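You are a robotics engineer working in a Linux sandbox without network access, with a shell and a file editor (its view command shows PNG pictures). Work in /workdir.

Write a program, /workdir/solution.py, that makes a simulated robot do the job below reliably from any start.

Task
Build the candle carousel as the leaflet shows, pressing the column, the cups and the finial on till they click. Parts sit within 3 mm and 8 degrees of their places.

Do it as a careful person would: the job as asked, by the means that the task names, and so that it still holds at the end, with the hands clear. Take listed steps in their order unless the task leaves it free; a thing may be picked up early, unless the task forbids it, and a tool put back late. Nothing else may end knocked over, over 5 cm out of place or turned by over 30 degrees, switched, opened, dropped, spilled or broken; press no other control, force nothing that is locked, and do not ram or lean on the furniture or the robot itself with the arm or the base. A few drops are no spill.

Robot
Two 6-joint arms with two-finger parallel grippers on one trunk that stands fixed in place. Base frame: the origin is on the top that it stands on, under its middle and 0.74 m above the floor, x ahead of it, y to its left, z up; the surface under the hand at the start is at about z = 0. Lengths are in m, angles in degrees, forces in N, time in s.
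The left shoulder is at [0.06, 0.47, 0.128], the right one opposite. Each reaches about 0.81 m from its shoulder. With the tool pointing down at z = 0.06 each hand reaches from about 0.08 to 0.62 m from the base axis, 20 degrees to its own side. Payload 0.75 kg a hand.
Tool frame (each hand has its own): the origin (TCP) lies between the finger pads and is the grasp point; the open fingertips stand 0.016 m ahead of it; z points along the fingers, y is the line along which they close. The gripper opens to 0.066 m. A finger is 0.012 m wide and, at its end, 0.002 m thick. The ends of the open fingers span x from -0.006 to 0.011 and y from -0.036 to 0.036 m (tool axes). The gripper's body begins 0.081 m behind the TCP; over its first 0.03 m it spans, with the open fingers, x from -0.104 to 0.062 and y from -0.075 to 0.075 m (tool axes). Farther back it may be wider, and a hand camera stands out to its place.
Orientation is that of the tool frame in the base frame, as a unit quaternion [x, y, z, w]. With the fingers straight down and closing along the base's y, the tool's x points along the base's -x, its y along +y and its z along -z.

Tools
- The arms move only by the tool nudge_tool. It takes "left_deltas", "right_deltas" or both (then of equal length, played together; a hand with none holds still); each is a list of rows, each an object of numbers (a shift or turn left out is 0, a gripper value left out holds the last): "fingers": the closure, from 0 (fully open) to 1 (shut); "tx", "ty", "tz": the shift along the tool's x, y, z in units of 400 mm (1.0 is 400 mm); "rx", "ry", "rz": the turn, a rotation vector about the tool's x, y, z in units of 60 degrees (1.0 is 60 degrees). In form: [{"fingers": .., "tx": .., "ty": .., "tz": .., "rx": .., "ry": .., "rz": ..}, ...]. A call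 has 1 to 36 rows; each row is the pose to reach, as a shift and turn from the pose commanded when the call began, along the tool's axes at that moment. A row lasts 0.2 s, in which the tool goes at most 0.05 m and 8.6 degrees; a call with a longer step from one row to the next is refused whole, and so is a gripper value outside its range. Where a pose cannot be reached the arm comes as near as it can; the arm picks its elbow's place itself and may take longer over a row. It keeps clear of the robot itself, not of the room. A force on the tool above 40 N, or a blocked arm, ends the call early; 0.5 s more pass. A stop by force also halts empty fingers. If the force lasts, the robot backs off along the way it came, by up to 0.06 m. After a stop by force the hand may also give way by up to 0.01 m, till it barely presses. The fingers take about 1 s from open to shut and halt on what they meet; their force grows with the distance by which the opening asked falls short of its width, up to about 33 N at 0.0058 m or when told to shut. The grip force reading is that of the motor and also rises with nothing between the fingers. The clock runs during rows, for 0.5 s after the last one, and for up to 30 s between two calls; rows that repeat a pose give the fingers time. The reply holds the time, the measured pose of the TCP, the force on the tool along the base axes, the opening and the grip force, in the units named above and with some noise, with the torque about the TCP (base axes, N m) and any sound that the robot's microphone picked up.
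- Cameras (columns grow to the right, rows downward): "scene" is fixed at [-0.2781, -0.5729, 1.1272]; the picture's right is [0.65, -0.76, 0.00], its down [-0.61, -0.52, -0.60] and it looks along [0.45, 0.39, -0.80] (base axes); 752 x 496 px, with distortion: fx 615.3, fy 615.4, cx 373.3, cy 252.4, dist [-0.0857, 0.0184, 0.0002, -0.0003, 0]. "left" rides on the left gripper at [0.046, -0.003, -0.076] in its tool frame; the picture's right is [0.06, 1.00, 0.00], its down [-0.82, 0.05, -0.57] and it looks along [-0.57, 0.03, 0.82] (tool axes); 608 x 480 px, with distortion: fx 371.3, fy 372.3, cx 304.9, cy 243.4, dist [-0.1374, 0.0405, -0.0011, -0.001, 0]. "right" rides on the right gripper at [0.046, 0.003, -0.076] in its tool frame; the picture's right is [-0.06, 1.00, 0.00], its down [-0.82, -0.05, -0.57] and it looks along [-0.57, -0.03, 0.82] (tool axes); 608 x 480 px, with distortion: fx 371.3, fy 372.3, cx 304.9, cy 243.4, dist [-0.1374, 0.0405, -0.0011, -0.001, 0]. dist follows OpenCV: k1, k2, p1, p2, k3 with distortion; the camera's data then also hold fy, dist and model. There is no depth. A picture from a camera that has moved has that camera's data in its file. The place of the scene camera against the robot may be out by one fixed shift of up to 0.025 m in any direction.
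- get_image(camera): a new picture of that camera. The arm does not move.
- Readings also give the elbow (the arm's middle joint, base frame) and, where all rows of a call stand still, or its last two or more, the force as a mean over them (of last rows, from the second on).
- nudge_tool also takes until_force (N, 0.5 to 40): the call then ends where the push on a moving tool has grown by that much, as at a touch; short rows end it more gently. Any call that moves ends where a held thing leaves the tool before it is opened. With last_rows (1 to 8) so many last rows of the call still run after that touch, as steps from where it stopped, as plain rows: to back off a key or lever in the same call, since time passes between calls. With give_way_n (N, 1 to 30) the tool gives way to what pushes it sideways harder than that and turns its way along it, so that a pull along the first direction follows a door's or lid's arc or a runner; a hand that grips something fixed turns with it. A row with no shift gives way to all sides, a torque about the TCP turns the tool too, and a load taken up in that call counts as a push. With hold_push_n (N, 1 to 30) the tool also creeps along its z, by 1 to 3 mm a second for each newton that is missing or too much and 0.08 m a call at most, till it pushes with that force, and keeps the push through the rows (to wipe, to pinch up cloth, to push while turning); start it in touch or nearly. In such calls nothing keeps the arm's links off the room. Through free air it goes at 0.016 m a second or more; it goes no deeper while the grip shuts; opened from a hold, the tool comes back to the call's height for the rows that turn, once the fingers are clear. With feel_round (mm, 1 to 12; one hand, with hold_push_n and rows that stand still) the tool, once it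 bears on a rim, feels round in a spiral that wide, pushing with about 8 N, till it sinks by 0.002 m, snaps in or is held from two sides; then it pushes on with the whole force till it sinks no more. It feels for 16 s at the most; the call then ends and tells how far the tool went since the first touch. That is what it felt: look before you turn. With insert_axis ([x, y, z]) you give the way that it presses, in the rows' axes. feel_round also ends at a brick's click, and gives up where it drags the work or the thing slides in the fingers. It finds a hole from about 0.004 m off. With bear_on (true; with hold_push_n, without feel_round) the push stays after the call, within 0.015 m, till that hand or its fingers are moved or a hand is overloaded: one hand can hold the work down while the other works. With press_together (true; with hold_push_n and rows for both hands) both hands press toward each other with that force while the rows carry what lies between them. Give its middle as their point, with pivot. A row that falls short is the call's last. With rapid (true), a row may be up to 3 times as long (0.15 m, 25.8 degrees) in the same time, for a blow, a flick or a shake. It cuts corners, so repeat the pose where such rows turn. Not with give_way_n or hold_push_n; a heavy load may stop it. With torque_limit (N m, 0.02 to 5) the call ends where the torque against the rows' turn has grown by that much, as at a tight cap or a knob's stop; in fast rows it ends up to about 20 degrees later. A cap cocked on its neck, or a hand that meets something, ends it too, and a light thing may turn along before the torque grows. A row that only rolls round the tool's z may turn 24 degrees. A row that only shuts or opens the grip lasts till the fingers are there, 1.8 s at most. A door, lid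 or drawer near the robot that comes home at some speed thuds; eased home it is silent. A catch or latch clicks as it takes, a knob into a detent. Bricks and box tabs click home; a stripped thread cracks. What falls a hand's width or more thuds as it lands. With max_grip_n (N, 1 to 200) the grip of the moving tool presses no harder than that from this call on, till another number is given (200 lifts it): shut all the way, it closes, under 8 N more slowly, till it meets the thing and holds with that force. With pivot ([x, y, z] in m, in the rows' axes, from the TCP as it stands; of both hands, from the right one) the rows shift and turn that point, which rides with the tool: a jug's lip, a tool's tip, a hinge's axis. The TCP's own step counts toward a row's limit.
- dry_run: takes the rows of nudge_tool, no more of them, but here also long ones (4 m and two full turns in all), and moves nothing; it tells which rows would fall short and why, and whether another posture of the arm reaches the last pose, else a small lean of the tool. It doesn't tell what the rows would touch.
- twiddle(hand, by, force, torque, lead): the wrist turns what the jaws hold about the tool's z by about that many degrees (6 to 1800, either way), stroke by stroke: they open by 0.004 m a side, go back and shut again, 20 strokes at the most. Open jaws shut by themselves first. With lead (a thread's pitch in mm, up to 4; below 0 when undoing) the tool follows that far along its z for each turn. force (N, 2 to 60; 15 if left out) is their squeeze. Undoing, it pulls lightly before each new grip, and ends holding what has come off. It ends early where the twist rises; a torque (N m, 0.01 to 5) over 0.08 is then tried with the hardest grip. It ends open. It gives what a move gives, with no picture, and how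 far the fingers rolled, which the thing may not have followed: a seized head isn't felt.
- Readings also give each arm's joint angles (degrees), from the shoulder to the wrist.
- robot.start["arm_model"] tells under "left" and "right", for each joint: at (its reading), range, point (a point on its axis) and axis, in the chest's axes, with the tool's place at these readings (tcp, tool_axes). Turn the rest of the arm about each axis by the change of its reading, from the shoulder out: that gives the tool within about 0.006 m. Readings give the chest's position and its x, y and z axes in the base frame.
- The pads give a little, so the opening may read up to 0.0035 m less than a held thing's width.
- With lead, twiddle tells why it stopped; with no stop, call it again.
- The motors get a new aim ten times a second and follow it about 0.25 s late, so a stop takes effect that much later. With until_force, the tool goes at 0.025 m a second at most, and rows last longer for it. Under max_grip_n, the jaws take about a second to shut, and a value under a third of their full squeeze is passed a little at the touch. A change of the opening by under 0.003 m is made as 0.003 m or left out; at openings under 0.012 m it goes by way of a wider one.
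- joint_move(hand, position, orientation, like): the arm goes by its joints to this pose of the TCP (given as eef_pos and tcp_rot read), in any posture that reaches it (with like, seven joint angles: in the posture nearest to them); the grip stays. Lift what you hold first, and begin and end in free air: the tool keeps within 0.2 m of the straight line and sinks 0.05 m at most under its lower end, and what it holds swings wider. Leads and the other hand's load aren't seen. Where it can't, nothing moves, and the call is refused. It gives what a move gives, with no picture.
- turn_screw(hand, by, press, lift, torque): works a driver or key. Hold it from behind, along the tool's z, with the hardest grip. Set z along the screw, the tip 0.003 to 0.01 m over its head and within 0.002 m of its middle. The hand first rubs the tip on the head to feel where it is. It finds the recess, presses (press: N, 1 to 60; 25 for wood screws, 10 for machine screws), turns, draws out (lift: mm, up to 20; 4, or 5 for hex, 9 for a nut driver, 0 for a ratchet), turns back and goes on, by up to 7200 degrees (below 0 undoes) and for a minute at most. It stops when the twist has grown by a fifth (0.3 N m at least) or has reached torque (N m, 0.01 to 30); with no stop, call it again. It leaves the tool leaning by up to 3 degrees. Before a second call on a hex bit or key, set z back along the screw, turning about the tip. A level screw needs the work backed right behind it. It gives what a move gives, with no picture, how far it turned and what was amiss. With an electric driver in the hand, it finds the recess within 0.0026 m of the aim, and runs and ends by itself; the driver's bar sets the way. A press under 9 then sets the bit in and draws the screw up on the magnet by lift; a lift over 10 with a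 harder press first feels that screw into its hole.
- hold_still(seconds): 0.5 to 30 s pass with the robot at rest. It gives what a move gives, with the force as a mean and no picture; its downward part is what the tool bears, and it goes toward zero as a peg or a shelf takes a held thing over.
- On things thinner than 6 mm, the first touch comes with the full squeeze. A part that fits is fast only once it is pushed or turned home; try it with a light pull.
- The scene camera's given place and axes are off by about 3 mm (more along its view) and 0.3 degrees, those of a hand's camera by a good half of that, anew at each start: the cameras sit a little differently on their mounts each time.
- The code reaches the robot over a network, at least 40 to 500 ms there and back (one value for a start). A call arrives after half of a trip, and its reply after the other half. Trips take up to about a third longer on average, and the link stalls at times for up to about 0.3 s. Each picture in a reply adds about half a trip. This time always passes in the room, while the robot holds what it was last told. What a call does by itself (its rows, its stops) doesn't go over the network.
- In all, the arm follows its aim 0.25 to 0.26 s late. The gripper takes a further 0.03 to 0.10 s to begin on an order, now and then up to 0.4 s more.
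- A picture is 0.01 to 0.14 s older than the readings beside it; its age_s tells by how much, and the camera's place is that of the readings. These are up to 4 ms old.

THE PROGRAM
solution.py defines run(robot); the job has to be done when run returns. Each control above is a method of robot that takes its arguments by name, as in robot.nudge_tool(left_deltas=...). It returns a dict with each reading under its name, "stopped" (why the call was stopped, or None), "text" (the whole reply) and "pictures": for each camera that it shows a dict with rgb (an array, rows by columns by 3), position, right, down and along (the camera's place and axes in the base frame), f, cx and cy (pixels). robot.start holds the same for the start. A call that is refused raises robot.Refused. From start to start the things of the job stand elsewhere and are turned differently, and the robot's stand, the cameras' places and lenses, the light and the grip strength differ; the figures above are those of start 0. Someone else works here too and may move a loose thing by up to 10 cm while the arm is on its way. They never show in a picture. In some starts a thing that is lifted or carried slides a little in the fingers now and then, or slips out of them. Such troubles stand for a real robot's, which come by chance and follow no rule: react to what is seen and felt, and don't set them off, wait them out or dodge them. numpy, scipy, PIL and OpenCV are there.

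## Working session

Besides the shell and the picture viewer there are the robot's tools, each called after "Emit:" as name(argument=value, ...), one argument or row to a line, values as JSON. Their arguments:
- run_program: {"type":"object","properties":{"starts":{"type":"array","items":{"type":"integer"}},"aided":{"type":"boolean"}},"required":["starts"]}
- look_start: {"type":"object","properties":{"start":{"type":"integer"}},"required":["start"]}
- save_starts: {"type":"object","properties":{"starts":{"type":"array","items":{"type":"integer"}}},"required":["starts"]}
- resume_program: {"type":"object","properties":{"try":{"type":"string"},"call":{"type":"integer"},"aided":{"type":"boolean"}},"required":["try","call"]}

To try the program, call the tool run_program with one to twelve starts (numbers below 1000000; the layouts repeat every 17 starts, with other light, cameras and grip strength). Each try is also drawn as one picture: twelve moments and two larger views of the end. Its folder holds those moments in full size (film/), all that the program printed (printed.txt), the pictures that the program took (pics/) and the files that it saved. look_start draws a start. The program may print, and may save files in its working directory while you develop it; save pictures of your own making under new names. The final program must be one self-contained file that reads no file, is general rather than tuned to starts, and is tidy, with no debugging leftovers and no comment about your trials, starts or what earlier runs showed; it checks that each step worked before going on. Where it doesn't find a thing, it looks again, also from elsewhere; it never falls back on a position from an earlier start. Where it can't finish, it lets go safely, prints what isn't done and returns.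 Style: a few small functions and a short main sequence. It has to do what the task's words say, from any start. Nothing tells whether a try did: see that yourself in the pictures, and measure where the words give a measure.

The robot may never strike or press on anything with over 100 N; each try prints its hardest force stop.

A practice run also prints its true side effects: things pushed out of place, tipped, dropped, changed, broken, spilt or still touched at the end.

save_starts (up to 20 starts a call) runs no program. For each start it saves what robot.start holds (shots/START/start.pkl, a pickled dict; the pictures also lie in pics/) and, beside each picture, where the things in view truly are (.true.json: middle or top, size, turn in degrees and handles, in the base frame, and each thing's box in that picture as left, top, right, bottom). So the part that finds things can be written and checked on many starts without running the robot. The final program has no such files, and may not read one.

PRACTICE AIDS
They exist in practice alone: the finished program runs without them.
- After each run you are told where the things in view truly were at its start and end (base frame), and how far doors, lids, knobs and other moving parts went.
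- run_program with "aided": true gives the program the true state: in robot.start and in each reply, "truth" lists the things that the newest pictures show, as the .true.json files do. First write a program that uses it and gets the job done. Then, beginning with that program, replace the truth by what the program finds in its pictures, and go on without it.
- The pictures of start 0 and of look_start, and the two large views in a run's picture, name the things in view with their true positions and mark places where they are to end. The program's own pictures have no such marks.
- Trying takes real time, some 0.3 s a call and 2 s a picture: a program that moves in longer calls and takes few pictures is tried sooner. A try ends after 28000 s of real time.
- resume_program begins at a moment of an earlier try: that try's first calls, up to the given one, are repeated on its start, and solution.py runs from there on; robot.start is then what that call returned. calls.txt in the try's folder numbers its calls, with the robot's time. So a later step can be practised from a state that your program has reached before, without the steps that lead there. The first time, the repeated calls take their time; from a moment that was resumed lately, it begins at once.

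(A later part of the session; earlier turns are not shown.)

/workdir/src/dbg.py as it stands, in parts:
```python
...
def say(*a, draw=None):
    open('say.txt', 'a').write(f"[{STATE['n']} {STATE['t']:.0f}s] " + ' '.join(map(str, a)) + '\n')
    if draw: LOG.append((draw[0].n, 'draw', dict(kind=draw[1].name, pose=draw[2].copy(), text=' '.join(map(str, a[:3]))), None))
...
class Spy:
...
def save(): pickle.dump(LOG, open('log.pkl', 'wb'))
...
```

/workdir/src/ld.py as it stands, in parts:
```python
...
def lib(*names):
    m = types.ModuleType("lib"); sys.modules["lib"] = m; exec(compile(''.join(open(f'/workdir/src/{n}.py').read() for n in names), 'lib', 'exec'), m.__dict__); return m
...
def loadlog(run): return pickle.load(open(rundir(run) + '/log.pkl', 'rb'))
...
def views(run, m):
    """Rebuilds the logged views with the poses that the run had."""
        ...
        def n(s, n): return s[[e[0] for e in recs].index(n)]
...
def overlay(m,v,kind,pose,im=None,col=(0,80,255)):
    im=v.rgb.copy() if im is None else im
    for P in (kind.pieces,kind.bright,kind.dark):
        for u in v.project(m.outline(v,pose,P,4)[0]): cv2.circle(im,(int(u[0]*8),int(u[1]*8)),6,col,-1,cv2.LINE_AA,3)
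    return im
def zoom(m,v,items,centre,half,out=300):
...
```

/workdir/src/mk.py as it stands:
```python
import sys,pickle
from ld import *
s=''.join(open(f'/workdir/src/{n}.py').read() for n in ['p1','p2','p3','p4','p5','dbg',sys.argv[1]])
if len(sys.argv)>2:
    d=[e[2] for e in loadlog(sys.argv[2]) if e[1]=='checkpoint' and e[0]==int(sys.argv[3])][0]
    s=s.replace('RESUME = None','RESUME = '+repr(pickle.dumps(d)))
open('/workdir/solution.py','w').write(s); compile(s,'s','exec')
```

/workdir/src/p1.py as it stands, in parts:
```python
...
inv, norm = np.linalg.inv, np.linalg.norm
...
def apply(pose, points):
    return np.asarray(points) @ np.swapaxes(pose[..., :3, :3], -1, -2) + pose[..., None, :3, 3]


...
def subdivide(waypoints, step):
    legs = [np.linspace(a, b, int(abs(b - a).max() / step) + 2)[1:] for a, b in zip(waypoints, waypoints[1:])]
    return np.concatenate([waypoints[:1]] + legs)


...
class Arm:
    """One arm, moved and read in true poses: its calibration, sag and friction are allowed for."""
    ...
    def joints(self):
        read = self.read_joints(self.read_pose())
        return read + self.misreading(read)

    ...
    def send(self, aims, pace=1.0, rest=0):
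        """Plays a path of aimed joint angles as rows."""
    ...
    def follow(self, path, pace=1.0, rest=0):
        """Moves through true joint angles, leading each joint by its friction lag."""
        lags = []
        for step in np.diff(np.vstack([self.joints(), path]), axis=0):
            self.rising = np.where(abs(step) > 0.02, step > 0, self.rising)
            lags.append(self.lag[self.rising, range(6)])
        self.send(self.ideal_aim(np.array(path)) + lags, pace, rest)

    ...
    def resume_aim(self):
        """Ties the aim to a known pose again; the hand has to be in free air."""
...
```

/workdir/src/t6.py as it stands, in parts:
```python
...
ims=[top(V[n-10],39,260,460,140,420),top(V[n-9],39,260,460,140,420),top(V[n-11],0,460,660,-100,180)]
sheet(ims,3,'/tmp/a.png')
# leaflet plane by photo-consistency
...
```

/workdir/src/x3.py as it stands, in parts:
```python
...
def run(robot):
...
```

View /workdir/runs/010_start2/film.png

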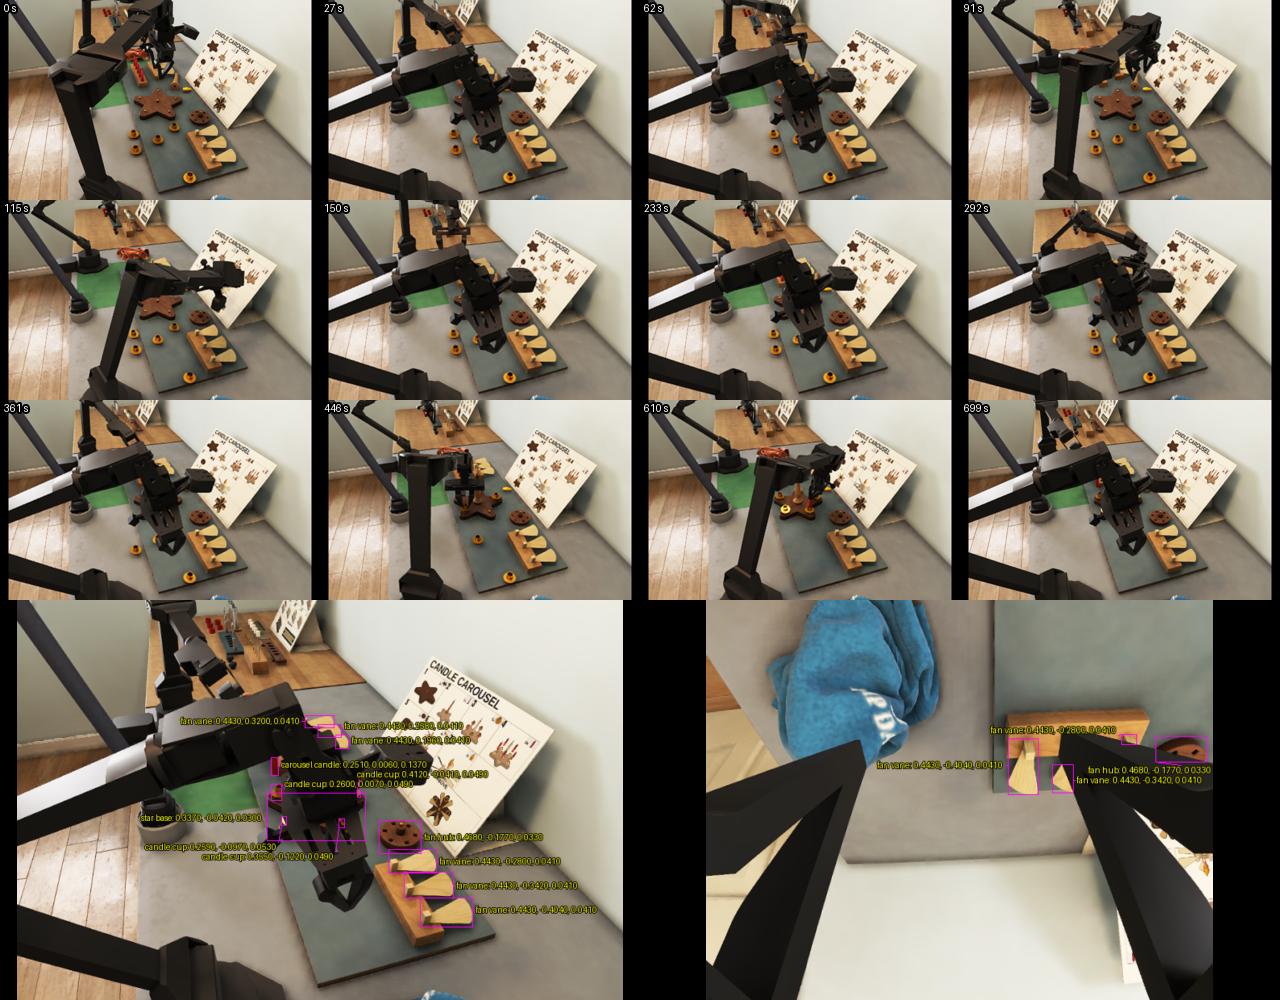

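```bash
cd /workdir/runs; cut -c1-200 010_start0/say.txt | tail -n +151; for s in 1 3; do echo == $s; cut -c1-200 010_start$s/say.txt | tail -n 32; done
```

```text
[355 576s]   push 30 [-1.5 -1.2 -0.8] [0.6, -0.6, 33.5] [-0.09, 0.06, 0.0] [ 0.  -0.  -0.4]
[356 577s]   eased [-1.2 -0.8 -0.9] [0.5, 0.3, 0.3]
[360 582s] placed cup 0.97 0.99 [-0.4  0.1  1.1] [ 0.1 -0.3  1.3]
[360 582s] checkpoint
[360 582s] MOVE candle right from [303.9 147.1  19.7] t0.4@159 y159.4 to [ 355.7 -119.9   47.2] t0.0@-162 y0.2 True lean 30
[365 592s] refit candle 0.68 0.99 [-1.9 -4.6  1.2] [302.  142.4  20.9] t5.2@65 y159.2
[368 595s] refit candle 0.65 1.00 [-0.4 -1.5 -0.4] [301.6 140.9  20.5] t7.0@67 y158.0
[389 618s] grasp err [-2.1  0.  -1.9]
[390 620s] closed 0.0125 33.2 [ 1.5 -0.   5.1]
[390 620s] Traceback (most recent call last):
  File "solution.py", line 1220, in run
    for seats in steps: fill(shop, seats)
                        ~~~~^^^^^^^^^^^^^
  File "solution.py", line 1147, in fill
    pose = fit(shop, arm, seat, take(shop, arm, part, grip))
                                ~~~~^^^^^^^^^^^^^^^^^^^^^^^
  File "solution.py", line 1040, in take
    arm.glide(shift(z=LIFT) @ tool, 0.25)
    ~~~~~~~~~^^^^^^^^^^^^^^^^^^^^^^^^^^^^
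  File "solution.py", line 231, in glide
    raise Setback(f"the {self.side} arm does not reach that far")
<run_path>.Setback: the right arm does not reach that far

== 1
[143 280s]   push 15 [-0.6  0.6  1.6] [-2.2, -1.8, 17.5] [-0.38, 0.12, 0.09] [-0.4  0.3  0.1]
[144 281s]   push 20 [-0.9  0.9  1.3] [1.4, -3.6, 22.5] [-0.27, 0.21, -0.01] [-0.4  0.2  0.2]
[145 282s]   push 25 [-3.2 -0.3 -8. ] [0.9, -5.1, 22.3] [-0.39, 0.09, 0.01] [ 0.5  0.  -0.1]
[146 283s]   push 30 [ -3.6   0.4 -12.1] [3.2, -6.5, 29.1] [-0.36, 0.28, 0.09] [ 0.4 -0.4  0. ]
[147 285s]   eased [ -3.5   0.9 -12.3] [0.7, -0.6, 0.0]
[151 289s] placed column 0.85 0.52 [ 0.2 -0.3  0.5] [ 0.5 -0.6 -0.4]
[151 289s] checkpoint
[151 289s] MOVE cup left from [ 338.1 -148.3   12.3] t0.9@-129 y-128.6 to [356.5  84.   34.4] t0.0@-137 y-1.2 True lean -45
[158 307s] refit cup 0.96 0.99 [0.3 0.1 0.1] [ 338.4 -148.2   12.5] t0.3@153 y-128.3
[161 310s] refit cup 0.96 0.99 [-0.3  0.1  0.6] [ 338.1 -148.    13. ] t0.1@153 y-128.3
[164 313s] grasp err [-0.  -0.2 -0.2]
[165 315s] closed 0.0185 31.8 [ 0.3  0.5 -0.5]
[167 317s] hold cup 1.00 0.51 open 0.0185 [ 0.7 -0.8  0.3] [0.1 0.1 0.1]
[167 317s] spy [-60.   0. -30.] 1.0 0.8658359213500126
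[168 319s] NOTE nudge_tool stopped in row 5 (left hand): the held thing left the tool; the commanded pose is now the measured one ['heard: thud', 'stopped in row 5 (left hand): the held thing left the
[168 319s] ^^^^^^^^^^^^^^^^^^^^^^^^^^^^^^^^^^
  File "solution.py", line 652, in travel
    return arm.follow(path[1:], rest=1)
           ~~~~~~~~~~^^^^^^^^^^^^^^^^^^
  File "solution.py", line 222, in follow
    self.send(self.ideal_aim(np.array(path)) + lags, pace, rest)
    ~~~~~~~~~^^^^^^^^^^^^^^^^^^^^^^^^^^^^^^^^^^^^^^^^^^^^^^^^^^^
  File "solution.py", line 1195, in send
    _send(self, *a, **k)
    ~~~~~^^^^^^^^^^^^^^^
  File "solution.py", line 213, in send
    self.call([dict(zip(("tx", "ty", "tz", "rx", "ry", "rz"), row)) for row in rows])
    ~~~~~~~~~^^^^^^^^^^^^^^^^^^^^^^^^^^^^^^^^^^^^^^^^^^^^^^^^^^^^^^^^^^^^^^^^^^^^^^^^
  File "solution.py", line 200, in call
    raise Setback(f"the {self.side} arm was stopped: {self.reply['stopped']}")
<run_path>.Setback: the left arm was stopped: stopped in row 5 (left hand): the held thing left the tool; the commanded pose is now the measured one

== 3
[195 377s] hover [ 0.6 -1.4 10.2] 10 [  64.4    5.8  112.7    2.6   60.8 -100.7]
[196 378s]   down 6.5 [ 0.8 -1.8  7.4] [-0.3, -0.9, 2.8]
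[197 379s]   down 3.5 [ 0.6 -1.6  6.7] [0.3, 0.3, 7.1]
[198 380s]   down 0.5 [ 0.5 -1.5  6.2] [-0.3, -2.5, 8.6]
[199 381s]   push 3 [ 0.9 -1.8  6.2] [2.7, 1.6, 10.2] [-0.08, -0.02, 0.01] [ 0.2 -0.6 -0.1]
[200 382s]   push 6 [ 0.9 -1.8  6.1] [1.0, 1.3, 11.9] [-0.04, -0.02, 0.01] [ 0.2 -0.6 -0.1]
[201 383s]   push 10 [ 0.8 -1.7  5.6] [0.8, 1.5, 12.0] [0.09, -0.09, -0.05] [ 0.3 -0.3 -0.2]
[202 384s]   push 15 [ 1.  -1.6  4.9] [2.2, 1.6, 14.9] [0.1, -0.05, 0.01] [ 0.3 -0.2 -0.3]
[203 386s]   push 20 [ 1.  -1.6  3.5] [1.7, 3.7, 17.4] [-0.01, -0.06, -0.03] [ 0.3 -0.2 -0.3]
[204 387s]   push 25 [ 1.  -1.8  0.1] [1.6, 6.5, 22.0] [-0.05, -0.07, -0.02] [ 0.2 -0.2 -0.2]
[205 388s] NOTE nudge_tool  ['heard: snap']
[205 388s]   push 30 [ 1.9 -2.  -0.9] [0.9, 4.0, 29.1] [-0.05, -0.12, -0.01] [ 0.4 -0.2 -0.2]
[206 389s]   eased [ 1.9 -1.9 -0.6] [-0.7, -1.4, -1.1]
[210 394s] placed cup 0.98 0.99 [ 0.  -0.3  2.2] [1.5 3.1 0.2]
[210 394s] checkpoint
[210 394s] MOVE cup right from [ 195.9 -336.8   12.5] t1.0@-100 y-99.7 to [358.4 -93.2  33.1] t0.0@-178 y-0.2 True lean 0
[214 402s] refit cup 1.00 0.99 [ 0.3 -0.1  0.1] [ 196.2 -336.9   12.6] t0.8@-141 y-99.9
[217 405s] refit cup 0.44 1.00 [-0. -0.  0.] [ 196.2 -337.    12.6] t0.8@-142 y-100.1
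[217 405s] Traceback (most recent call last):
  File "solution.py", line 1220, in run
    for seats in steps: fill(shop, seats)
                        ~~~~^^^^^^^^^^^^^
  File "solution.py", line 1147, in fill
    pose = fit(shop, arm, seat, take(shop, arm, part, grip))
                                ~~~~^^^^^^^^^^^^^^^^^^^^^^^
  File "solution.py", line 1030, in take
    refit(shop, part, views[-2:])
    ~~~~~^^^^^^^^^^^^^^^^^^^^^^^^
  File "solution.py", line 978, in refit
    raise Setback(f"a {part.kind.name} is not where it was")
<run_path>.Setback: a cup is not where it was
```

```bash
cd /workdir/runs; cut -c1-170 010_start2/say.txt | awk '/MOVE cup/{c++} c>=3' | grep -v "refit\|spy\|push 25\|push 3 " | head -120
```

```text
[233 415s] MOVE cup right from [ 352.6 -206.8   12.3] t0.6@-132 y-131.9 to [266.3 -93.5  33.7] t0.0@153 y0.1 True lean 0
[244 431s] grasp err [ 0.5  0.2 -0.2]
[245 433s] closed 0.0185 30.7 [0.9 0.2 0.8]
[247 435s] hold cup 0.82 0.64 open 0.0185 [-1.2 -1.3  0.2] [ 0.3 -0.9  0. ]
[249 438s] hold cup 0.90 0.64 open 0.0185 [ 0.2 -0.  -0.2] [0.  0.4 0. ]
[249 438s] host star base 0.86 0.47 [-0.   0.2  0.2] [334.1 -43.8  12. ] t0.0@128 y0.2
[252 441s] hold cup 0.88 0.64 open 0.0185 [0.  0.1 0.1] [-0.2  0.2 -0. ]
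[258 448s] hover [ 0.2  0.4 10. ] 6 [ 61.5  19.9  92.5   0.3  68.3 -13.1]
[259 449s]   down 6.5 [0.9 0.2 8.4] [1.3, 2.9, 2.8]
[260 450s]   down 3.5 [0.8 0.2 8.4] [-0.3, 1.1, 5.6]
[262 452s]   push 6 [2.7 0.  7.5] [-0.8, 0.2, 10.4] [0.09, -0.01, 0.0] [-0.1  0.4  0. ]
[263 453s]   push 10 [ 3.2 -0.1  7.1] [-0.8, -1.4, 15.4] [-0.02, 0.1, 0.02] [-0.2  0.3  0. ]
[264 454s]   push 15 [ 4.4 -0.2  5.6] [0.7, -0.8, 19.1] [-0.01, -0.02, -0.03] [-0.6  0.6  0.2]
[265 455s]   push 20 [ 4.5 -0.3  5.4] [-1.2, -1.5, 26.7] [0.02, 0.05, 0.0] [-0.6  0.6  0.2]
[267 458s]   push 30 [ 4.7 -0.2  5.2] [-2.1, -4.5, 38.1] [0.11, -0.03, -0.04] [-0.6  0.6  0.2]
[268 459s]   eased [4.7 0.1 5.1] [0.0, -1.8, -0.1]
[272 464s] placed cup 0.69 0.99 [-0.1 -2.9  6.3] [ 5.1 -2.   0.5]
[272 464s] checkpoint
[272 464s] MOVE cup right from [ 273.4 -250.8   12.4] t0.6@-139 y-138.8 to [265.9   5.3  33.9] t0.0@128 y0.2 True lean 0
[282 477s] grasp err [ 0.7 -0.2  0.4]
[283 478s] closed 0.0181 30.5 [ 0.6 -0.6  0.5]
[285 480s] hold cup 0.84 0.63 open 0.0181 [-1.2 -1.4  0.6] [ 0.3 -0.5  0. ]
[288 485s] hold cup 0.69 0.64 open 0.0181 [-0.2 -0.1  0.3] [ 0.1 -0.7  0. ]
[288 485s] host star base 0.85 0.29 [-0.2  0.5  0.1] [333.9 -43.4  12.1] t0.0@97 y0.4
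[291 489s] hold cup 0.67 0.62 open 0.0181 [-0.1  0.1 -0.3] [ 0.  -0.6 -0. ]
[301 500s] hover [-0.4  0.2 10.8] 10 [66.  36.9 63.8  2.  79.5 46.2]
[302 501s]   down 6.5 [-0.8  0.1  9. ] [2.2, 3.6, 0.4]
[303 502s]   down 3.5 [-0.5  0.2  7.6] [0.9, 4.3, 2.7]
[305 504s]   push 6 [-0.4  0.1  6.2] [-0.4, 1.8, 10.2] [-0.08, 0.05, -0.03] [ 0.2  0.2 -0.1]
[306 505s]   push 10 [-0.3  0.2  5.2] [-0.9, -0.8, 10.6] [0.1, 0.0, -0.04] [ 0.1  0.2 -0.1]
[307 506s]   push 15 [-0.3  0.4  3.6] [0.6, -1.5, 15.7] [0.16, 0.05, -0.01] [-0.   0.3 -0.1]
[308 508s] NOTE nudge_tool  ['heard: snap']
[308 508s]   push 20 [-0.2  0.2 -1.3] [1.3, 4.5, 18.6] [-0.01, 0.05, -0.05] [-0.1  0.2 -0.1]
[310 510s]   push 30 [ 0.1  0.2 -2.3] [0.6, 4.8, 36.7] [-0.5, 0.03, -0.05] [-0.   0.4 -0.1]
[311 511s]   eased [-0.1  0.  -2.5] [0.6, -1.1, -2.2]
[314 515s] placed cup 0.86 0.99 [ 0.2 -0.3  1.2] [ 0.1 -0.1 -0.2]
[314 515s] checkpoint
[314 515s] MOVE cup right from [ 322.2 -430.6   14.2] t1.1@-119 y-118.8 to [ 360.4 -123.1   34.1] t0.0@97 y0.4 True lean 0
[328 536s] grasp err [-0.4 -0.   0.7]
[329 538s] closed 0.0185 30.6 [-0.2 -0.   0.8]
[331 540s] hold cup 0.99 0.65 open 0.0185 [-0.9 -1.3  1.2] [ 0.2 -0.1  0. ]
[334 545s] hold cup 0.80 0.66 open 0.0185 [0.  0.  0.4] [-0.   0.1  0. ]
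[334 545s] host star base 0.76 0.19 [ 0.7 -0.5  0.4] [334.6 -43.8  12.5] t0.0@119 y0.5
[337 548s] hold cup 0.82 0.65 open 0.0185 [-0.2  0.1  0.3] [-0.2 -0.  -0. ]
[339 551s] hover [-0.2 -0.4 10.6] 2 [48.8 24.7 84.4  0.7 70.9 65. ]
[340 552s]   down 6.5 [-0.4 -0.4  7.4] [0.0, -0.8, 1.7]
[341 553s]   down 3.5 [-0.3 -0.3  6.1] [-0.3, -1.8, 5.1]
[342 554s]   down 0.5 [-0.2 -0.2  5.2] [-1.7, -3.2, 7.3]
[344 556s]   push 6 [-0.3 -0.3  3.9] [0.3, -0.9, 9.8] [0.06, -0.08, -0.01] [ 0.2 -0.   0.2]
[345 557s]   push 10 [-0.2 -0.4  3.2] [2.8, 0.8, 15.9] [0.0, 0.07, -0.03] [ 0.3 -0.2  0.1]
[346 558s] NOTE nudge_tool  ['heard: snap']
[346 558s]   push 15 [-0.8 -0.4 -0.8] [3.3, 2.5, 16.6] [-0.02, 0.04, -0.08] [-0.   0.1  0.3]
[347 559s]   push 20 [-0.5 -0.4 -3.9] [4.4, 3.6, 19.0] [0.07, 0.06, -0.09] [ 0.3 -0.2  0.2]
[349 562s]   push 30 [-0.5 -0.5 -4.1] [1.5, 0.6, 32.4] [-0.03, 0.09, -0.07] [ 0.2 -0.2  0.2]
[350 563s]   eased [-0.6 -0.3 -4.3] [1.9, 2.9, 0.3]
[354 568s] placed cup 0.93 0.99 [-0.3  0.1  0.7] [0.3 0.1 0.3]
[354 568s] checkpoint
[354 568s] MOVE candle right from [309.2 143.8  19.8] t0.1@-49 y-48.7 to [ 361.2 -123.5   48. ] t0.0@119 y0.5 True lean 30
[366 586s] grasp err [ 0.8 -0.1  0. ]
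[367 587s] closed 0.0126 31.6 [-0.5 -0.9 -0.1]
[369 589s] hold candle 0.63 0.69 open 0.0126 [-1.3 -0.9 -0.4] [-0.2  1.2  0.1]
[372 595s] hold candle 0.94 0.67 open 0.0126 [-6.2 -0.4  2.9] [ 0.3 -7.  -0.1]
[372 595s] host cup 0.99 0.63 [-1.3  0.4 -1.2] [ 359.9 -123.1   33.3] t0.9@97 y0.5
[375 598s] hold candle 0.78 0.66 open 0.0126 [ 0.1  0.1 -0.1] [ 0.  -0.5 -0. ]
[381 605s] hover [ 0.2  0.3 17.5] 6 [  39.7   27.9   74.    22.4   88.  -113.9]
[382 606s]   down 14.0 [ 0.   0.3 17.2] [4.1, 2.7, 3.3]
[383 607s]   down 11.0 [ 0.1  0.2 17.1] [3.4, 2.2, 6.3]
[384 608s]   push 2 [-0.1  0.4 17.2] [-1.3, -1.2, 10.2] [0.1, 0.0, -0.01] [0.6 0.4 0. ]
[385 610s]   push 4 [-0.2  0.4 17.1] [-1.7, -0.2, 12.9] [0.1, -0.17, 0.04] [0.4 0.6 0.1]
[386 611s]   eased [-0.3  0.5 17. ] [2.0, 2.4, 0.3]
[390 616s] placed candle 0.29 0.99 [ 2.1 -2.  -0.6] [-2.1  0.8 -0.2]
[390 616s] checkpoint
[390 616s] MOVE candle left from [309.4 186.8  20.5] t0.6@85 y84.9 to [418.6 -43.1  48. ] t0.0@119 y0.5 True lean -30
[402 638s] grasp err [-0.1 -0.7  0.3]
[403 639s] closed 0.0126 30.7 [ 0.6 -0.1  0.4]
[405 641s] hold candle 1.00 0.42 open 0.0126 [ 0.7 -0.3  0.1] [-0.2 -0.8 -0.1]
[409 650s] hold candle 1.00 0.43 open 0.0126 [ 0.   0.1 -0.1] [-0.1 -0.1 -0.1]
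[409 650s] host cup 0.97 0.99 [-0.3 -0.4  0.9] [418.3 -43.5  35.4] t1.6@-62 y0.5
[412 653s] hold candle 0.89 0.41 open 0.0126 [-0.1  0.1 -0.1] [-0.1 -0.1 -0. ]
[417 659s] hover [ 0.  -0.1 17.5] 5 [ 49.2  42.2  50.3  20.6  65.3 134.1]
[418 660s]   down 14.0 [-0.1 -0.4 15.6] [0.5, -1.5, 0.7]
[419 661s]   down 11.0 [ 0.3  0.3 15.4] [1.4, -3.1, 1.1]
[420 662s]   push 2 [-1.4 -0.4 10.2] [-2.0, 0.4, 1.1] [-0.1, 0.01, 0.01] [0.4 0.1 0.1]
[421 663s]   push 4 [-1.9 -0.5  5.4] [0.7, -1.9, 3.5] [-0.02, 0.07, 0.08] [0.5 0.2 0.1]
[422 664s]   eased [-1.8 -0.5  5.3] [-1.4, -0.3, -1.0]
[426 669s] placed candle 0.82 0.99 [-1.1  1.4 -1.8] [-3.9 -1.6  0.2]
[426 669s] checkpoint
[426 669s] MOVE candle left from [315.3 322.9  19.7] t4.1@-148 y-147.9 to [267.  -93.8  48. ] t0.0@119 y0.5 True lean -30
[437 684s] grasp err [ 0.1 -0.1 -0.2]
[438 686s] closed 0.0126 31.2 [ 0.4 -0.2  0. ]
[440 687s] hold candle 1.00 0.41 open 0.0126 [ 0.2 -0.4 -0.2] [-0.1  0.1 -0.1]
[444 698s] hold candle 0.93 0.43 open 0.0126 [-0.5  0.1  0.4] [ 0.  -0.2  0. ]
[444 698s] host cup 0.25 0.99 [-1.6 -7.2  1. ] [ 265.4 -100.9   35.5] t0.2@-71 y0.5
[444 698s] Traceback (most recent call last):
  File "solution.py", line 1220, in run
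    for seats in steps: fill(shop, seats)
                        ~~~~^^^^^^^^^^^^^
  File "solution.py", line 1147, in fill
    pose = fit(shop, arm, seat, take(shop, arm, part, grip))
  File "solution.py", line 1124, in fit
    ~~~~~~~~~~^^^^^^^^^^^^^^^^^^^^^^^
    raise Setback(f"the {host.kind.name} is not where it was")
<run_path>.Setback: the cup is not where it was
```

```bash
cd /workdir/src; cat ../dev/sheet.py; cat > dr.py <<'EOF'
"""dr.py run n1 n2 ... : zoomed overlays of the fits logged for these pictures (suffix f = full picture)"""
from ld import *
import os
m=lib('p1','p2','p3')
K={k.name:k for k in vars(m).values() if isinstance(k,m.Kind)}
ims=[];run=None
for a in sys.argv[1:]:
    if '_' in a: run=a; L=loadlog(run); V=views(run,m); continue
    full=a.endswith('f'); n=int(a.rstrip('f')); v=V.n(n)
    D=[e[2] for e in L if e[1]=='draw' and e[0]==n]
    if full or not D:
        im=v.rgb.copy()
        for d in D: overlay(m,v,K[d['kind']],d['pose'],im)
        out=[(cv2.resize(im,(410,320),interpolation=cv2.INTER_AREA),'')]
    else:
        out=[]
        for d in D:
            k=K[d['kind']]; c=m.apply(d['pose'],[k.middle])[0]; half=np.linalg.norm(k.corners-k.middle,axis=1).max()*1.25
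            out.append((zoom(m,v,[(k,d['pose'])],c,half,320),d['text']))
    for im,t in out:
        im=np.ascontiguousarray(im); cv2.putText(im,f"{run[-7:]} {n} {t}"[:46],(3,12),0,0.4,(0,255,255),1,cv2.LINE_AA); ims.append(im)
rows=[[]]
for im in ims:
    if sum(i.shape[1] for i in rows[-1])+im.shape[1]>1290: rows.append([])
    rows[-1].append(im)
W=max(sum(i.shape[1] for i in r) for r in rows)
out=np.vstack([np.pad(np.hstack(r),((0,0),(0,W-sum(i.shape[1] for i in r)),(0,0))) for r in rows])
if os.path.exists('/tmp/a.png'): os.remove('/tmp/a.png')
cv2.imwrite('/tmp/a.png',out[...,::-1])
EOF
grep -n "refit\|hold\|host\|placed" ../runs/010_start2/say.txt | awk '/\[23[0-9] |\[24[0-9] |\[25[0-9] |\[27[0-2] |\[3[5-9][0-9] /' | cut -c1-140;  python dr.py 010_start2 247 249 252 272 369 372 375 390 010_start0 365 368 010_start3 217
```

```text
import sys,cv2,numpy as np
def sheet(ims,cols=3,out='/tmp/s.png',scale=1.0,labels=None):
    ims=[cv2.resize(i,None,fx=scale,fy=scale,interpolation=cv2.INTER_AREA if scale<1 else cv2.INTER_CUBIC) if scale!=1 else i.copy() for i in ims]
    h=max(i.shape[0] for i in ims); w=max(i.shape[1] for i in ims)
    rows=(len(ims)+cols-1)//cols
    S=np.zeros((rows*h,cols*w,3),np.uint8)
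    for k,i in enumerate(ims):
        i=np.ascontiguousarray(i)
        if labels: cv2.putText(i,str(labels[k]),(3,14),0,0.45,(0,255,255),1)
        S[k//cols*h:k//cols*h+i.shape[0],k%cols*w:k%cols*w+i.shape[1]]=i
    cv2.imwrite(out,S[...,::-1])
76:[233 415s] placed cup 0.96 0.99 [0.1 1.  2. ] [ 3.4  1.4 -0.6]
79:[238 424s] refit cup 0.99 0.99 [0.1 0.3 0.8] [ 352.7 -206.4   13.1] t0.5@-111 y-131.2
80:[241 427s] refit cup 0.93 1.00 [ 0.1  0.  -0.9] [ 352.8 -206.4   12.2] t0.2@178 y-130.8
83:[247 435s] hold cup 0.82 0.64 open 0.0185 [-1.2 -1.3  0.2] [ 0.3 -0.9  0. ]
85:[249 438s] hold cup 0.90 0.64 open 0.0185 [ 0.2 -0.  -0.2] [0.  0.4 0. ]
86:[249 438s] host star base 0.86 0.47 [-0.   0.2  0.2] [334.1 -43.8  12. ] t0.0@128 y0.2
87:[252 441s] hold cup 0.88 0.64 open 0.0185 [0.  0.1 0.1] [-0.2  0.2 -0. ]
99:[272 464s] placed cup 0.69 0.99 [-0.1 -2.9  6.3] [ 5.1 -2.   0.5]
148:[354 568s] placed cup 0.93 0.99 [-0.3  0.1  0.7] [0.3 0.1 0.3]
151:[359 578s] refit candle 0.69 0.99 [-2.1 -3.4  1.1] [307.1 140.4  20.9] t4.0@67 y-48.9
152:[362 581s] refit candle 0.68 1.00 [-0.3 -1.   0.5] [306.7 139.5  21.3] t5.0@68 y-49.4
155:[369 589s] hold candle 0.63 0.69 open 0.0126 [-1.3 -0.9 -0.4] [-0.2  1.2  0.1]
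157:[372 595s] hold candle 0.94 0.67 open 0.0126 [-6.2 -0.4  2.9] [ 0.3 -7.  -0.1]
158:[372 595s] host cup 0.99 0.63 [-1.3  0.4 -1.2] [ 359.9 -123.1   33.3] t0.9@97 y0.5
159:[375 598s] hold candle 0.78 0.66 open 0.0126 [ 0.1  0.1 -0.1] [ 0.  -0.5 -0. ]
166:[390 616s] placed candle 0.29 0.99 [ 2.1 -2.  -0.6] [-2.1  0.8 -0.2]
169:[397 632s] refit candle 0.97 0.99 [ 2.8 -0.1  0.4] [312.2 186.7  20.9] t1.0@-126 y85.2
```

View /tmp/a.png

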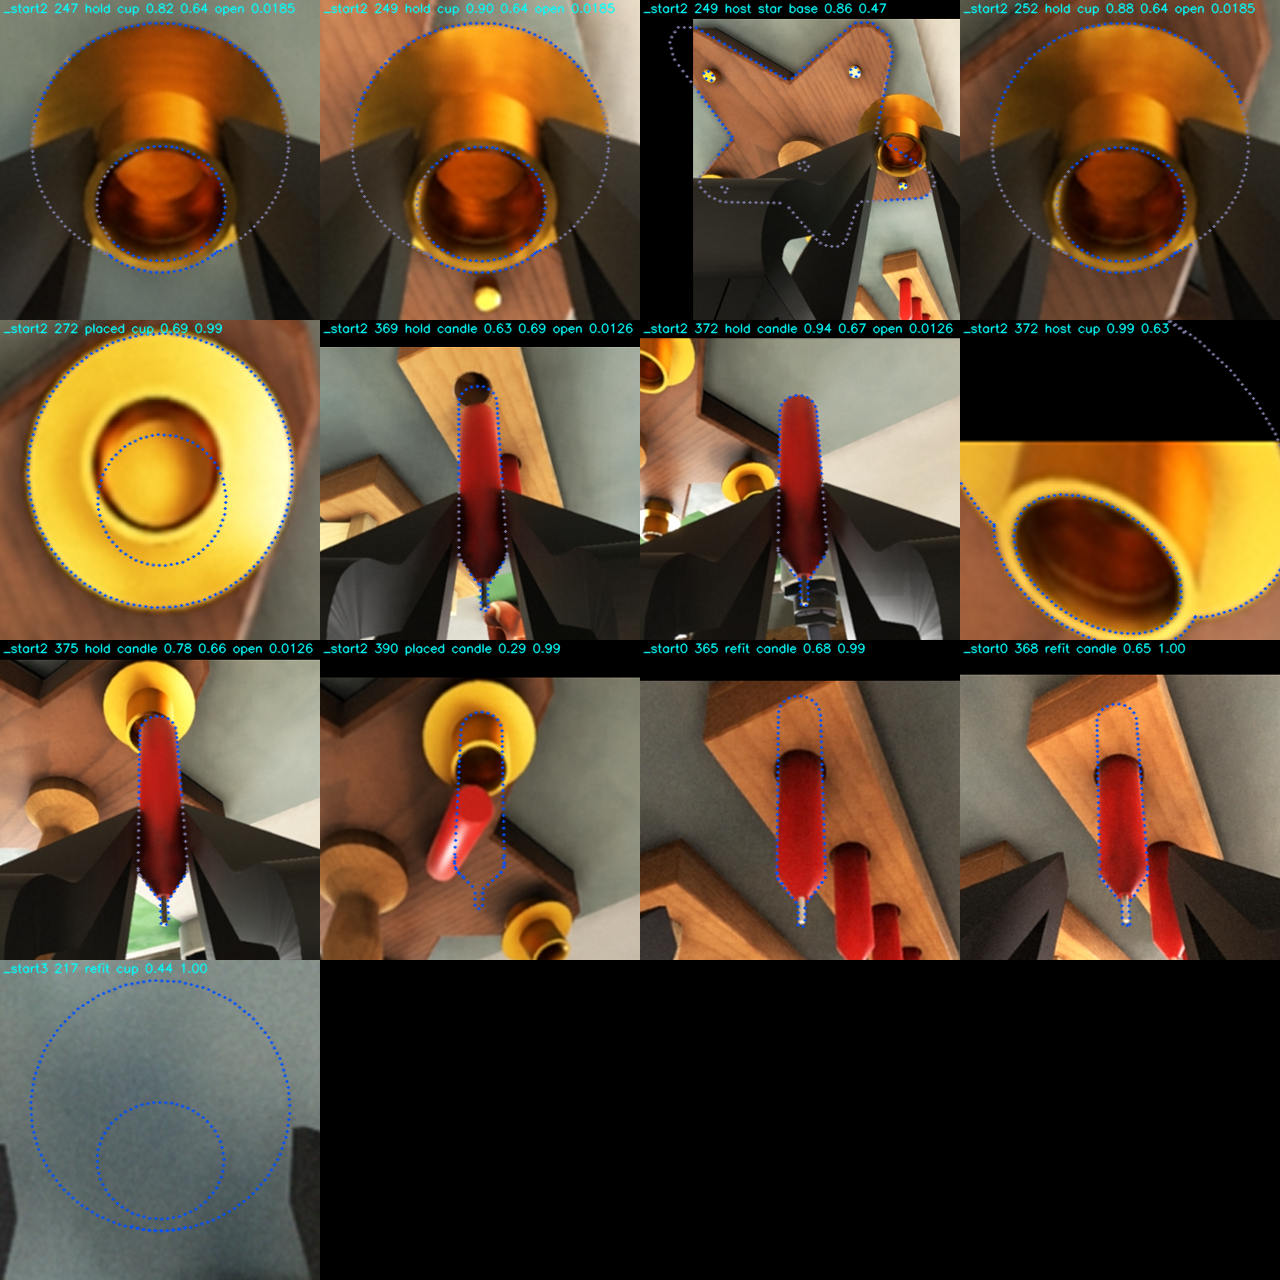

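```bash
cd /workdir/src; cat > t9.py <<'EOF'
from ld import *
np.set_printoptions(precision=2, suppress=True, linewidth=220, formatter={'float':lambda x:f'{x:5.2f}'})
run,a,b=sys.argv[1],int(sys.argv[2]),int(sys.argv[3])
prev=None
for e in loadlog(run):
    if e[1]=='sent':
        d=e[2]
        if a<=e[0]<=b and prev is not None: print(e[0],d['by'][:4],'daim',d['aim']-prev['aim'],'dq',d['q']-prev['q'],'lag',d['aim']-d['ideal'])
        prev=d
EOF
python t9.py 010_start0 170 183; echo; python t9.py 010_start0 335 347; echo; python t9.py 010_start2 290 303; echo;  python t9.py 010_start2 251 264; echo; python t9.py 010_start3 184 196;echo; python t9.py 010_start2 416 422
```

```text
170 foll daim [ 0.60  1.99  2.92 -2.18 -3.83  3.21] dq [ 0.46  1.80  2.09 -2.34 -3.26  3.43] lag [ 0.19  0.50  0.75 -0.29 -0.71  0.29]
172 corr daim [-0.01 -0.24  1.17 -1.28 -1.60  1.32] dq [ 0.04  0.07  1.40 -1.76 -1.96  1.67] lag [ 0.14  0.18  0.51  0.19 -0.35 -0.06]
173 corr daim [ 0.04  0.07 -0.24  0.28  1.11 -0.53] dq [ 0.01 -0.02  0.09  0.65  0.82 -0.66] lag [ 0.17  0.27  0.18 -0.18 -0.06  0.07]
174 corr daim [ 0.01 -0.02  0.09 -0.22 -0.76  0.32] dq [ 0.03  0.02 -0.08  0.06 -0.68 -0.00] lag [ 0.15  0.24  0.34 -0.45 -0.13  0.39]
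175 corr daim [ 0.03  0.02 -0.08 -0.45  0.58  0.27] dq [-0.07 -0.02  0.08 -0.58  0.34  0.13] lag [ 0.25  0.27  0.19 -0.31  0.11  0.53]
176 corr daim [-0.07 -0.02  0.08  0.13 -0.06  0.50] dq [ 0.05  0.02 -0.02  0.05  0.49  0.28] lag [ 0.13  0.24  0.28 -0.23 -0.44  0.74]
177 corr daim [ 0.05  0.02 -0.02 -0.17 -0.30 -0.35] dq [ 0.02 -0.01  0.06 -0.38 -0.14  0.29] lag [ 0.16  0.26  0.21 -0.01 -0.61  0.11]
178 corr daim [ 0.02 -0.01  0.06  0.11 -0.34 -0.28] dq [ 0.01  0.06 -0.13  0.16 -0.53 -0.12] lag [ 0.17  0.20  0.40 -0.07 -0.41 -0.05]
179 corr daim [ 0.01  0.06 -0.13  0.03  0.76  0.03] dq [-0.03  0.04  0.01 -0.15  0.28  0.04] lag [ 0.21  0.22  0.26  0.12  0.06 -0.06]
180 corr daim [-0.03  0.04  0.01  0.06 -0.02  0.04] dq [ 0.02 -0.02  0.06 -0.03 -0.02  0.05] lag [ 0.16  0.28  0.21  0.20  0.06 -0.07]
181 corr daim [ 0.02 -0.02  0.06  0.08 -0.02  0.93] dq [ 0.03 -0.03  0.10  0.13  0.19  0.66] lag [ 0.15  0.28  0.17  0.15 -0.15  0.20]
182 corr daim [ 0.03  0.56  0.10 -0.47 -0.85 -0.68] dq [ 0.03  0.24 -0.02 -0.05 -0.60 -0.51] lag [ 0.15  0.61  0.29 -0.27 -0.41  0.04]
183 corr daim [ 0.03  0.36 -0.02 -0.15  0.14  0.75] dq [ 0.15  0.13 -0.03 -0.58  0.14  0.63] lag [ 0.03  0.84  0.30  0.16 -0.40  0.16]

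335 foll daim [ 0.78  2.24  2.84  0.57 -4.27  0.56] dq [ 0.25  0.99  2.59  0.34 -4.14  0.31] lag [ 0.48  0.24  1.11  0.01 -0.54  0.03]
337 corr daim [-0.18  0.04  0.37 -0.62 -0.62 -0.47] dq [ 0.08  0.03  0.76 -0.76 -0.83 -0.19] lag [ 0.21  0.24  0.72  0.16 -0.33 -0.26]
338 corr daim [ 0.08  0.03 -0.32  0.41 -0.02  0.64] dq [ 0.00  0.02 -0.02  0.46 -0.12  0.03] lag [ 0.29  0.26  0.42  0.11 -0.23  0.35]
339 corr daim [ 0.00  0.02 -0.02 -0.24  0.09  0.12] dq [ 0.01  0.04  0.21 -0.03 -0.36  0.03] lag [ 0.29  0.23  0.20 -0.10  0.22  0.44]
340 corr daim [ 0.01  0.04  0.21 -0.11 -0.36  0.15] dq [ 0.01 -0.03  0.09 -0.03 -0.17  0.02] lag [ 0.29  0.31  0.31 -0.18  0.03  0.57]
341 corr daim [ 0.01 -0.87  0.51 -0.10 -0.17  0.09] dq [-0.05  0.04  0.20 -0.34 -0.15  0.32] lag [ 0.34 -0.60  0.62  0.07  0.01  0.35]
342 corr daim [-0.05 -0.20 -0.24  0.39 -0.15 -0.83] dq [-0.02 -0.10  0.17  0.08 -0.20 -0.05] lag [ 0.32 -0.70  0.21  0.37  0.06 -0.43]
343 corr daim [-0.02 -0.22  0.17  0.21 -0.20 -0.15] dq [-0.06  0.05 -0.09  0.14  0.13 -0.26] lag [ 0.35 -0.96  0.47  0.44 -0.27 -0.32]
344 corr daim [-0.06 -0.17 -0.09  0.22  0.13  0.11] dq [-0.02 -0.45  0.29  0.48 -0.33 -0.10] lag [ 0.31 -0.69  0.09  0.18  0.19 -0.10]
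345 corr daim [-0.02  0.25  0.29 -0.36 -0.33 -0.10] dq [ 0.00 -0.10  0.20 -0.27 -0.16 -0.07] lag [ 0.30 -0.35  0.18  0.08  0.02 -0.13]
346 corr daim [ 0.00 -0.10  1.18 -0.05 -1.32  0.72] dq [-0.03  0.01  0.49 -0.10 -0.83  0.02] lag [ 0.32 -0.45  0.87  0.14 -0.48  0.58]
347 corr daim [-0.03  1.43 -0.48  0.33  0.13 -0.34] dq [-0.04 -0.08  0.21  0.08 -0.27 -0.07] lag [ 0.34  1.05  0.18  0.38 -0.08  0.31]

290 foll daim [ 0.01  2.11  3.54  0.02 -4.37 -0.13] dq [-0.01  0.51  3.44  0.03 -4.20 -0.10] lag [-0.28  0.64  0.41  0.28 -0.08 -0.22]
292 corr daim [ 0.10  0.40 -0.15  0.05 -0.05 -0.03] dq [ 0.00  0.24  0.13  0.00 -0.37  0.11] lag [-0.18  0.80  0.13  0.33  0.24 -0.36]
293 corr daim [ 0.00 -0.38  0.70  0.18 -0.60 -0.30] dq [-0.03  0.05  0.66  0.18 -0.58 -0.28] lag [-0.15  0.38  0.17  0.32  0.21 -0.38]
294 corr daim [-0.03 -1.44  0.24  0.12 -0.16 -0.15] dq [-0.00 -0.46  0.69  0.07 -0.32 -0.01] lag [-0.18 -0.59 -0.28  0.38  0.37 -0.52]
295 corr daim [-0.00 -0.17  0.21  0.06 -0.51 -0.14] dq [ 0.01 -0.25  0.21  0.22 -0.50 -0.49] lag [-0.19 -0.52 -0.28  0.22  0.36 -0.16]
296 corr daim [ 0.01  0.18  0.21 -0.37 -0.19  0.62] dq [ 0.01 -0.11  0.26 -0.19 -0.29  0.04] lag [-0.19 -0.23 -0.34  0.04  0.45  0.42]
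297 corr daim [ 0.01 -0.11  0.26 -0.02 -0.29  0.23] dq [-0.01  0.00 -0.03 -0.00  0.02 -0.01] lag [-0.17 -0.34 -0.05  0.02  0.14  0.66]
298 corr daim [-0.01  0.00 -0.03 -0.00  0.02  0.23] dq [ 0.02 -0.00 -0.05 -0.15  0.09  0.74] lag [-0.20 -0.33 -0.02  0.17  0.08  0.15]
299 corr daim [ 0.02 -0.00 -0.05  0.23  0.09 -0.81] dq [-0.04 -0.02  0.01  0.15 -0.03 -0.41] lag [-0.14 -0.32 -0.08  0.24  0.19 -0.25]
300 corr daim [-0.04 -0.02  0.01  0.09 -0.03  0.10] dq [-0.00 -0.03  0.03 -0.00 -0.00 -0.00] lag [-0.18 -0.31 -0.10  0.33  0.16 -0.14]
301 corr daim [-0.00 -0.03  0.03  0.07 -0.00 -0.00] dq [-0.00 -0.02  0.04 -0.00 -0.02 -0.00] lag [-0.18 -0.31 -0.11  0.39  0.18 -0.14]
302 corr daim [-0.00 -0.02  0.82  0.08 -0.91 -0.22] dq [-0.01  0.02  0.31 -0.03 -0.49 -0.00] lag [-0.17 -0.35  0.40  0.51 -0.24 -0.36]
303 corr daim [-0.01  0.02  0.55  0.03 -0.70 -0.04] dq [-0.02 -0.09  0.44  0.07 -0.44 -0.03] lag [-0.16 -0.24  0.51  0.47 -0.50 -0.37]

251 foll daim [ 0.01  2.83  2.70  0.01 -4.36 -0.01] dq [-0.02  1.19  3.16  0.02 -4.75 -0.21] lag [-0.22  0.70  0.16  0.32  0.17 -0.29]
253 corr daim [ 0.04  0.35  0.01  0.13 -0.23 -0.16] dq [ 0.05  0.49  0.04 -0.03 -0.01  0.06] lag [-0.23  0.57  0.14  0.47 -0.06 -0.52]
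254 corr daim [ 0.05 -0.21  0.04  0.15 -0.19 -0.10] dq [-0.05  0.01  0.04  0.71 -0.49 -0.87] lag [-0.13  0.35  0.13 -0.10  0.24  0.25]
255 corr daim [-0.05 -1.16  0.43 -0.50 -0.16  0.74] dq [ 0.01 -0.03  0.07 -0.70  0.14  0.99] lag [-0.19 -0.77  0.49  0.11 -0.06 -0.00]
256 corr daim [ 0.01 -0.03 -0.23  0.25  0.14 -0.29] dq [-0.00  0.07 -0.10  0.26  0.30 -0.10] lag [-0.18 -0.87  0.36  0.10 -0.22 -0.19]
257 corr daim [-0.00 -0.08 -0.10 -0.05  0.28 -0.18] dq [-0.04 -0.20  0.10  0.06 -0.05 -0.22] lag [-0.14 -0.76  0.16 -0.00  0.11 -0.15]
258 corr daim [-0.04  0.29  0.10  0.17 -0.14 -0.13] dq [ 0.04 -0.03  0.15 -0.10 -0.32  0.08] lag [-0.22 -0.44  0.11  0.26  0.30 -0.36]
259 corr daim [ 0.04 -0.03  1.05  0.06 -1.17 -0.10] dq [-0.06 -0.22  0.69  0.12 -0.77 -0.08] lag [-0.12 -0.25  0.47  0.20 -0.10 -0.37]
260 corr daim [-0.06 -0.22  0.96  0.12 -1.36 -0.11] dq [-0.06 -0.56  0.87  0.14 -1.14 -0.51] lag [-0.12  0.09  0.55  0.18 -0.32  0.03]
261 push daim [ 0.06  1.63 -1.04 -0.36  1.76  0.33] dq [ 0.02  0.46 -0.60 -0.10  1.06  0.29] lag [-0.08  1.25  0.11 -0.08  0.38  0.06]
262 push daim [ 0.01  0.33  0.26  0.00 -0.10 -0.00] dq [-0.01  0.10 -0.11 -0.01  0.26 -0.00] lag [-0.06  1.48  0.48 -0.06  0.01  0.06]
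263 push daim [ 0.01  0.40  0.29  0.01 -0.04 -0.00] dq [ 0.06 -0.03  0.13 -0.11 -0.05  0.10] lag [-0.11  1.91  0.64  0.06  0.02 -0.04]
264 push daim [ 0.01  0.51  0.38  0.01 -0.07 -0.00] dq [-0.07  0.24 -0.06  0.07  0.28 -0.26] lag [-0.04  2.17  1.08 -0.01 -0.33  0.21]

184 foll daim [ 0.64  2.13  2.73 -0.35 -4.84 -0.25] dq [ 0.04  2.11  2.78 -0.05 -4.84 -0.37] lag [ 0.43  0.44  0.37 -0.43 -0.12  0.07]
186 corr daim [-0.25  0.45 -0.06  0.29 -0.35 -0.32] dq [ 0.03  0.63 -0.03 -0.10 -0.27  0.04] lag [ 0.15  0.27  0.33 -0.03 -0.20 -0.30]
187 corr daim [ 0.03 -0.72 -0.03  0.41  0.07 -0.08] dq [ 0.08 -0.03  0.00  0.17 -0.05 -0.12] lag [ 0.10 -0.43  0.30  0.21 -0.08 -0.26]
188 corr daim [ 0.08 -0.08  0.00 -0.57 -0.05  0.11] dq [-0.01 -0.01  0.02  0.00 -0.00 -0.01] lag [ 0.19 -0.49  0.28 -0.37 -0.12 -0.14]
189 corr daim [-0.01 -0.09  0.02 -0.09 -0.00 -0.01] dq [ 0.01 -0.01 -0.01  0.00  0.03 -0.21] lag [ 0.17 -0.57  0.31 -0.46 -0.16  0.06]
190 corr daim [ 0.01 -0.08 -0.01 -0.12  0.03  0.56] dq [ 0.03 -0.04  0.10 -0.46  0.04  0.26] lag [ 0.15 -0.61  0.20 -0.11 -0.17  0.36]
191 corr daim [ 0.03 -0.15  0.10  0.57 -0.14  0.11] dq [-0.01 -0.03  0.02  0.43 -0.36  0.12] lag [ 0.19 -0.73  0.28  0.03  0.05  0.35]
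192 corr daim [-0.01 -0.12  0.02 -0.40  0.40 -0.14] dq [-0.01 -0.04  0.01  0.01  0.65 -0.01] lag [ 0.19 -0.81  0.29 -0.38 -0.20  0.21]
193 corr daim [-0.01 -0.09  0.01 -0.10 -0.26 -0.01] dq [ 0.02 -0.10  0.07 -0.04 -0.23  0.03] lag [ 0.16 -0.80  0.23 -0.44 -0.24  0.18]
194 corr daim [ 0.02 -0.07  0.07 -0.12 -0.24  0.03] dq [ 0.11 -0.05  0.02 -0.55 -0.03  0.38] lag [ 0.07 -0.81  0.28 -0.02 -0.45 -0.17]
195 corr daim [ 0.11  0.33  0.02  0.30 -0.24 -0.27] dq [ 0.03  0.02 -0.02  0.39 -0.61 -0.19] lag [ 0.15 -0.51  0.32 -0.11 -0.07 -0.25]
196 corr daim [ 0.03  1.45 -0.02 -0.27 -0.02  0.10] dq [-0.00  0.49 -0.05  0.06 -0.18 -0.06] lag [ 0.18  0.46  0.36 -0.44  0.08 -0.09]

416 corr daim [-0.02 -0.11 -0.42  0.11  0.09  0.02] dq [ 0.00 -0.20  0.20  0.00  0.11  0.02] lag [-0.18 -0.89  0.38  0.16 -0.40 -0.19]
417 corr daim [ 0.00 -0.09  0.20  0.00 -0.41  0.02] dq [-0.05 -0.10  0.14  0.10 -0.60 -0.01] lag [-0.13 -0.88  0.45  0.07 -0.20 -0.16]
418 corr daim [-0.05  0.35  1.17  0.10 -0.70  0.86] dq [ 0.03  0.13  0.07 -0.06 -0.07  0.59] lag [-0.21 -0.66  1.55  0.23 -0.83  0.11]
419 corr daim [ 0.03  0.13  0.32  0.15 -0.34 -0.89] dq [-0.01 -0.06  0.22  0.02 -0.37 -0.10] lag [-0.17 -0.46  1.65  0.36 -0.81 -0.67]
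420 push daim [-0.34  1.31 -0.57  0.02  1.01 -0.14] dq [-0.19  0.21  0.50  0.42 -0.04 -0.49] lag [-0.32  0.63  0.58 -0.04  0.24 -0.33]
421 push daim [-0.01  0.33  1.07  0.01 -0.82 -0.38] dq [-0.03  0.05  0.80  0.13 -0.69 -0.31] lag [-0.29  0.91  0.85 -0.16  0.11 -0.39]
422 inse daim [ 0.29 -0.91 -0.85  0.16 -0.11  0.39] dq [ 0.01  0.02 -0.02 -0.00 -0.00  0.01] lag [-0.01 -0.02  0.02  0.00  0.00 -0.01]
```

```bash
cd /workdir/src; cat > x4.py <<'EOF'
def run(robot):
    robot = Spy(robot); arm = Arm(robot, "right")
    try:
        arm.resume_aim()
        q0 = np.array([61.5, 15, 88.5, 0.3, 72.3, -13.1])
        arm.follow(subdivide(np.array([arm.joints(), q0]), 1.5)[1:], rest=1)
        for k in range(6): arm.send(arm.aim, rest=1)
        for j in (4, 1, 2, 0, 3):
            for step in [0.15] * 10 + [-0.15] * 16 + [0.15] * 6:
                arm.send(arm.aim + step * np.eye(6)[j] * (1.5 if j == 1 else 1), rest=1)
        for k in range(6): arm.send(arm.aim, rest=1)
    except Exception:
        say(traceback.format_exc()[-900:])
    finally:
        save()
EOF
python mk.py x4
```

```text
(no output)
```

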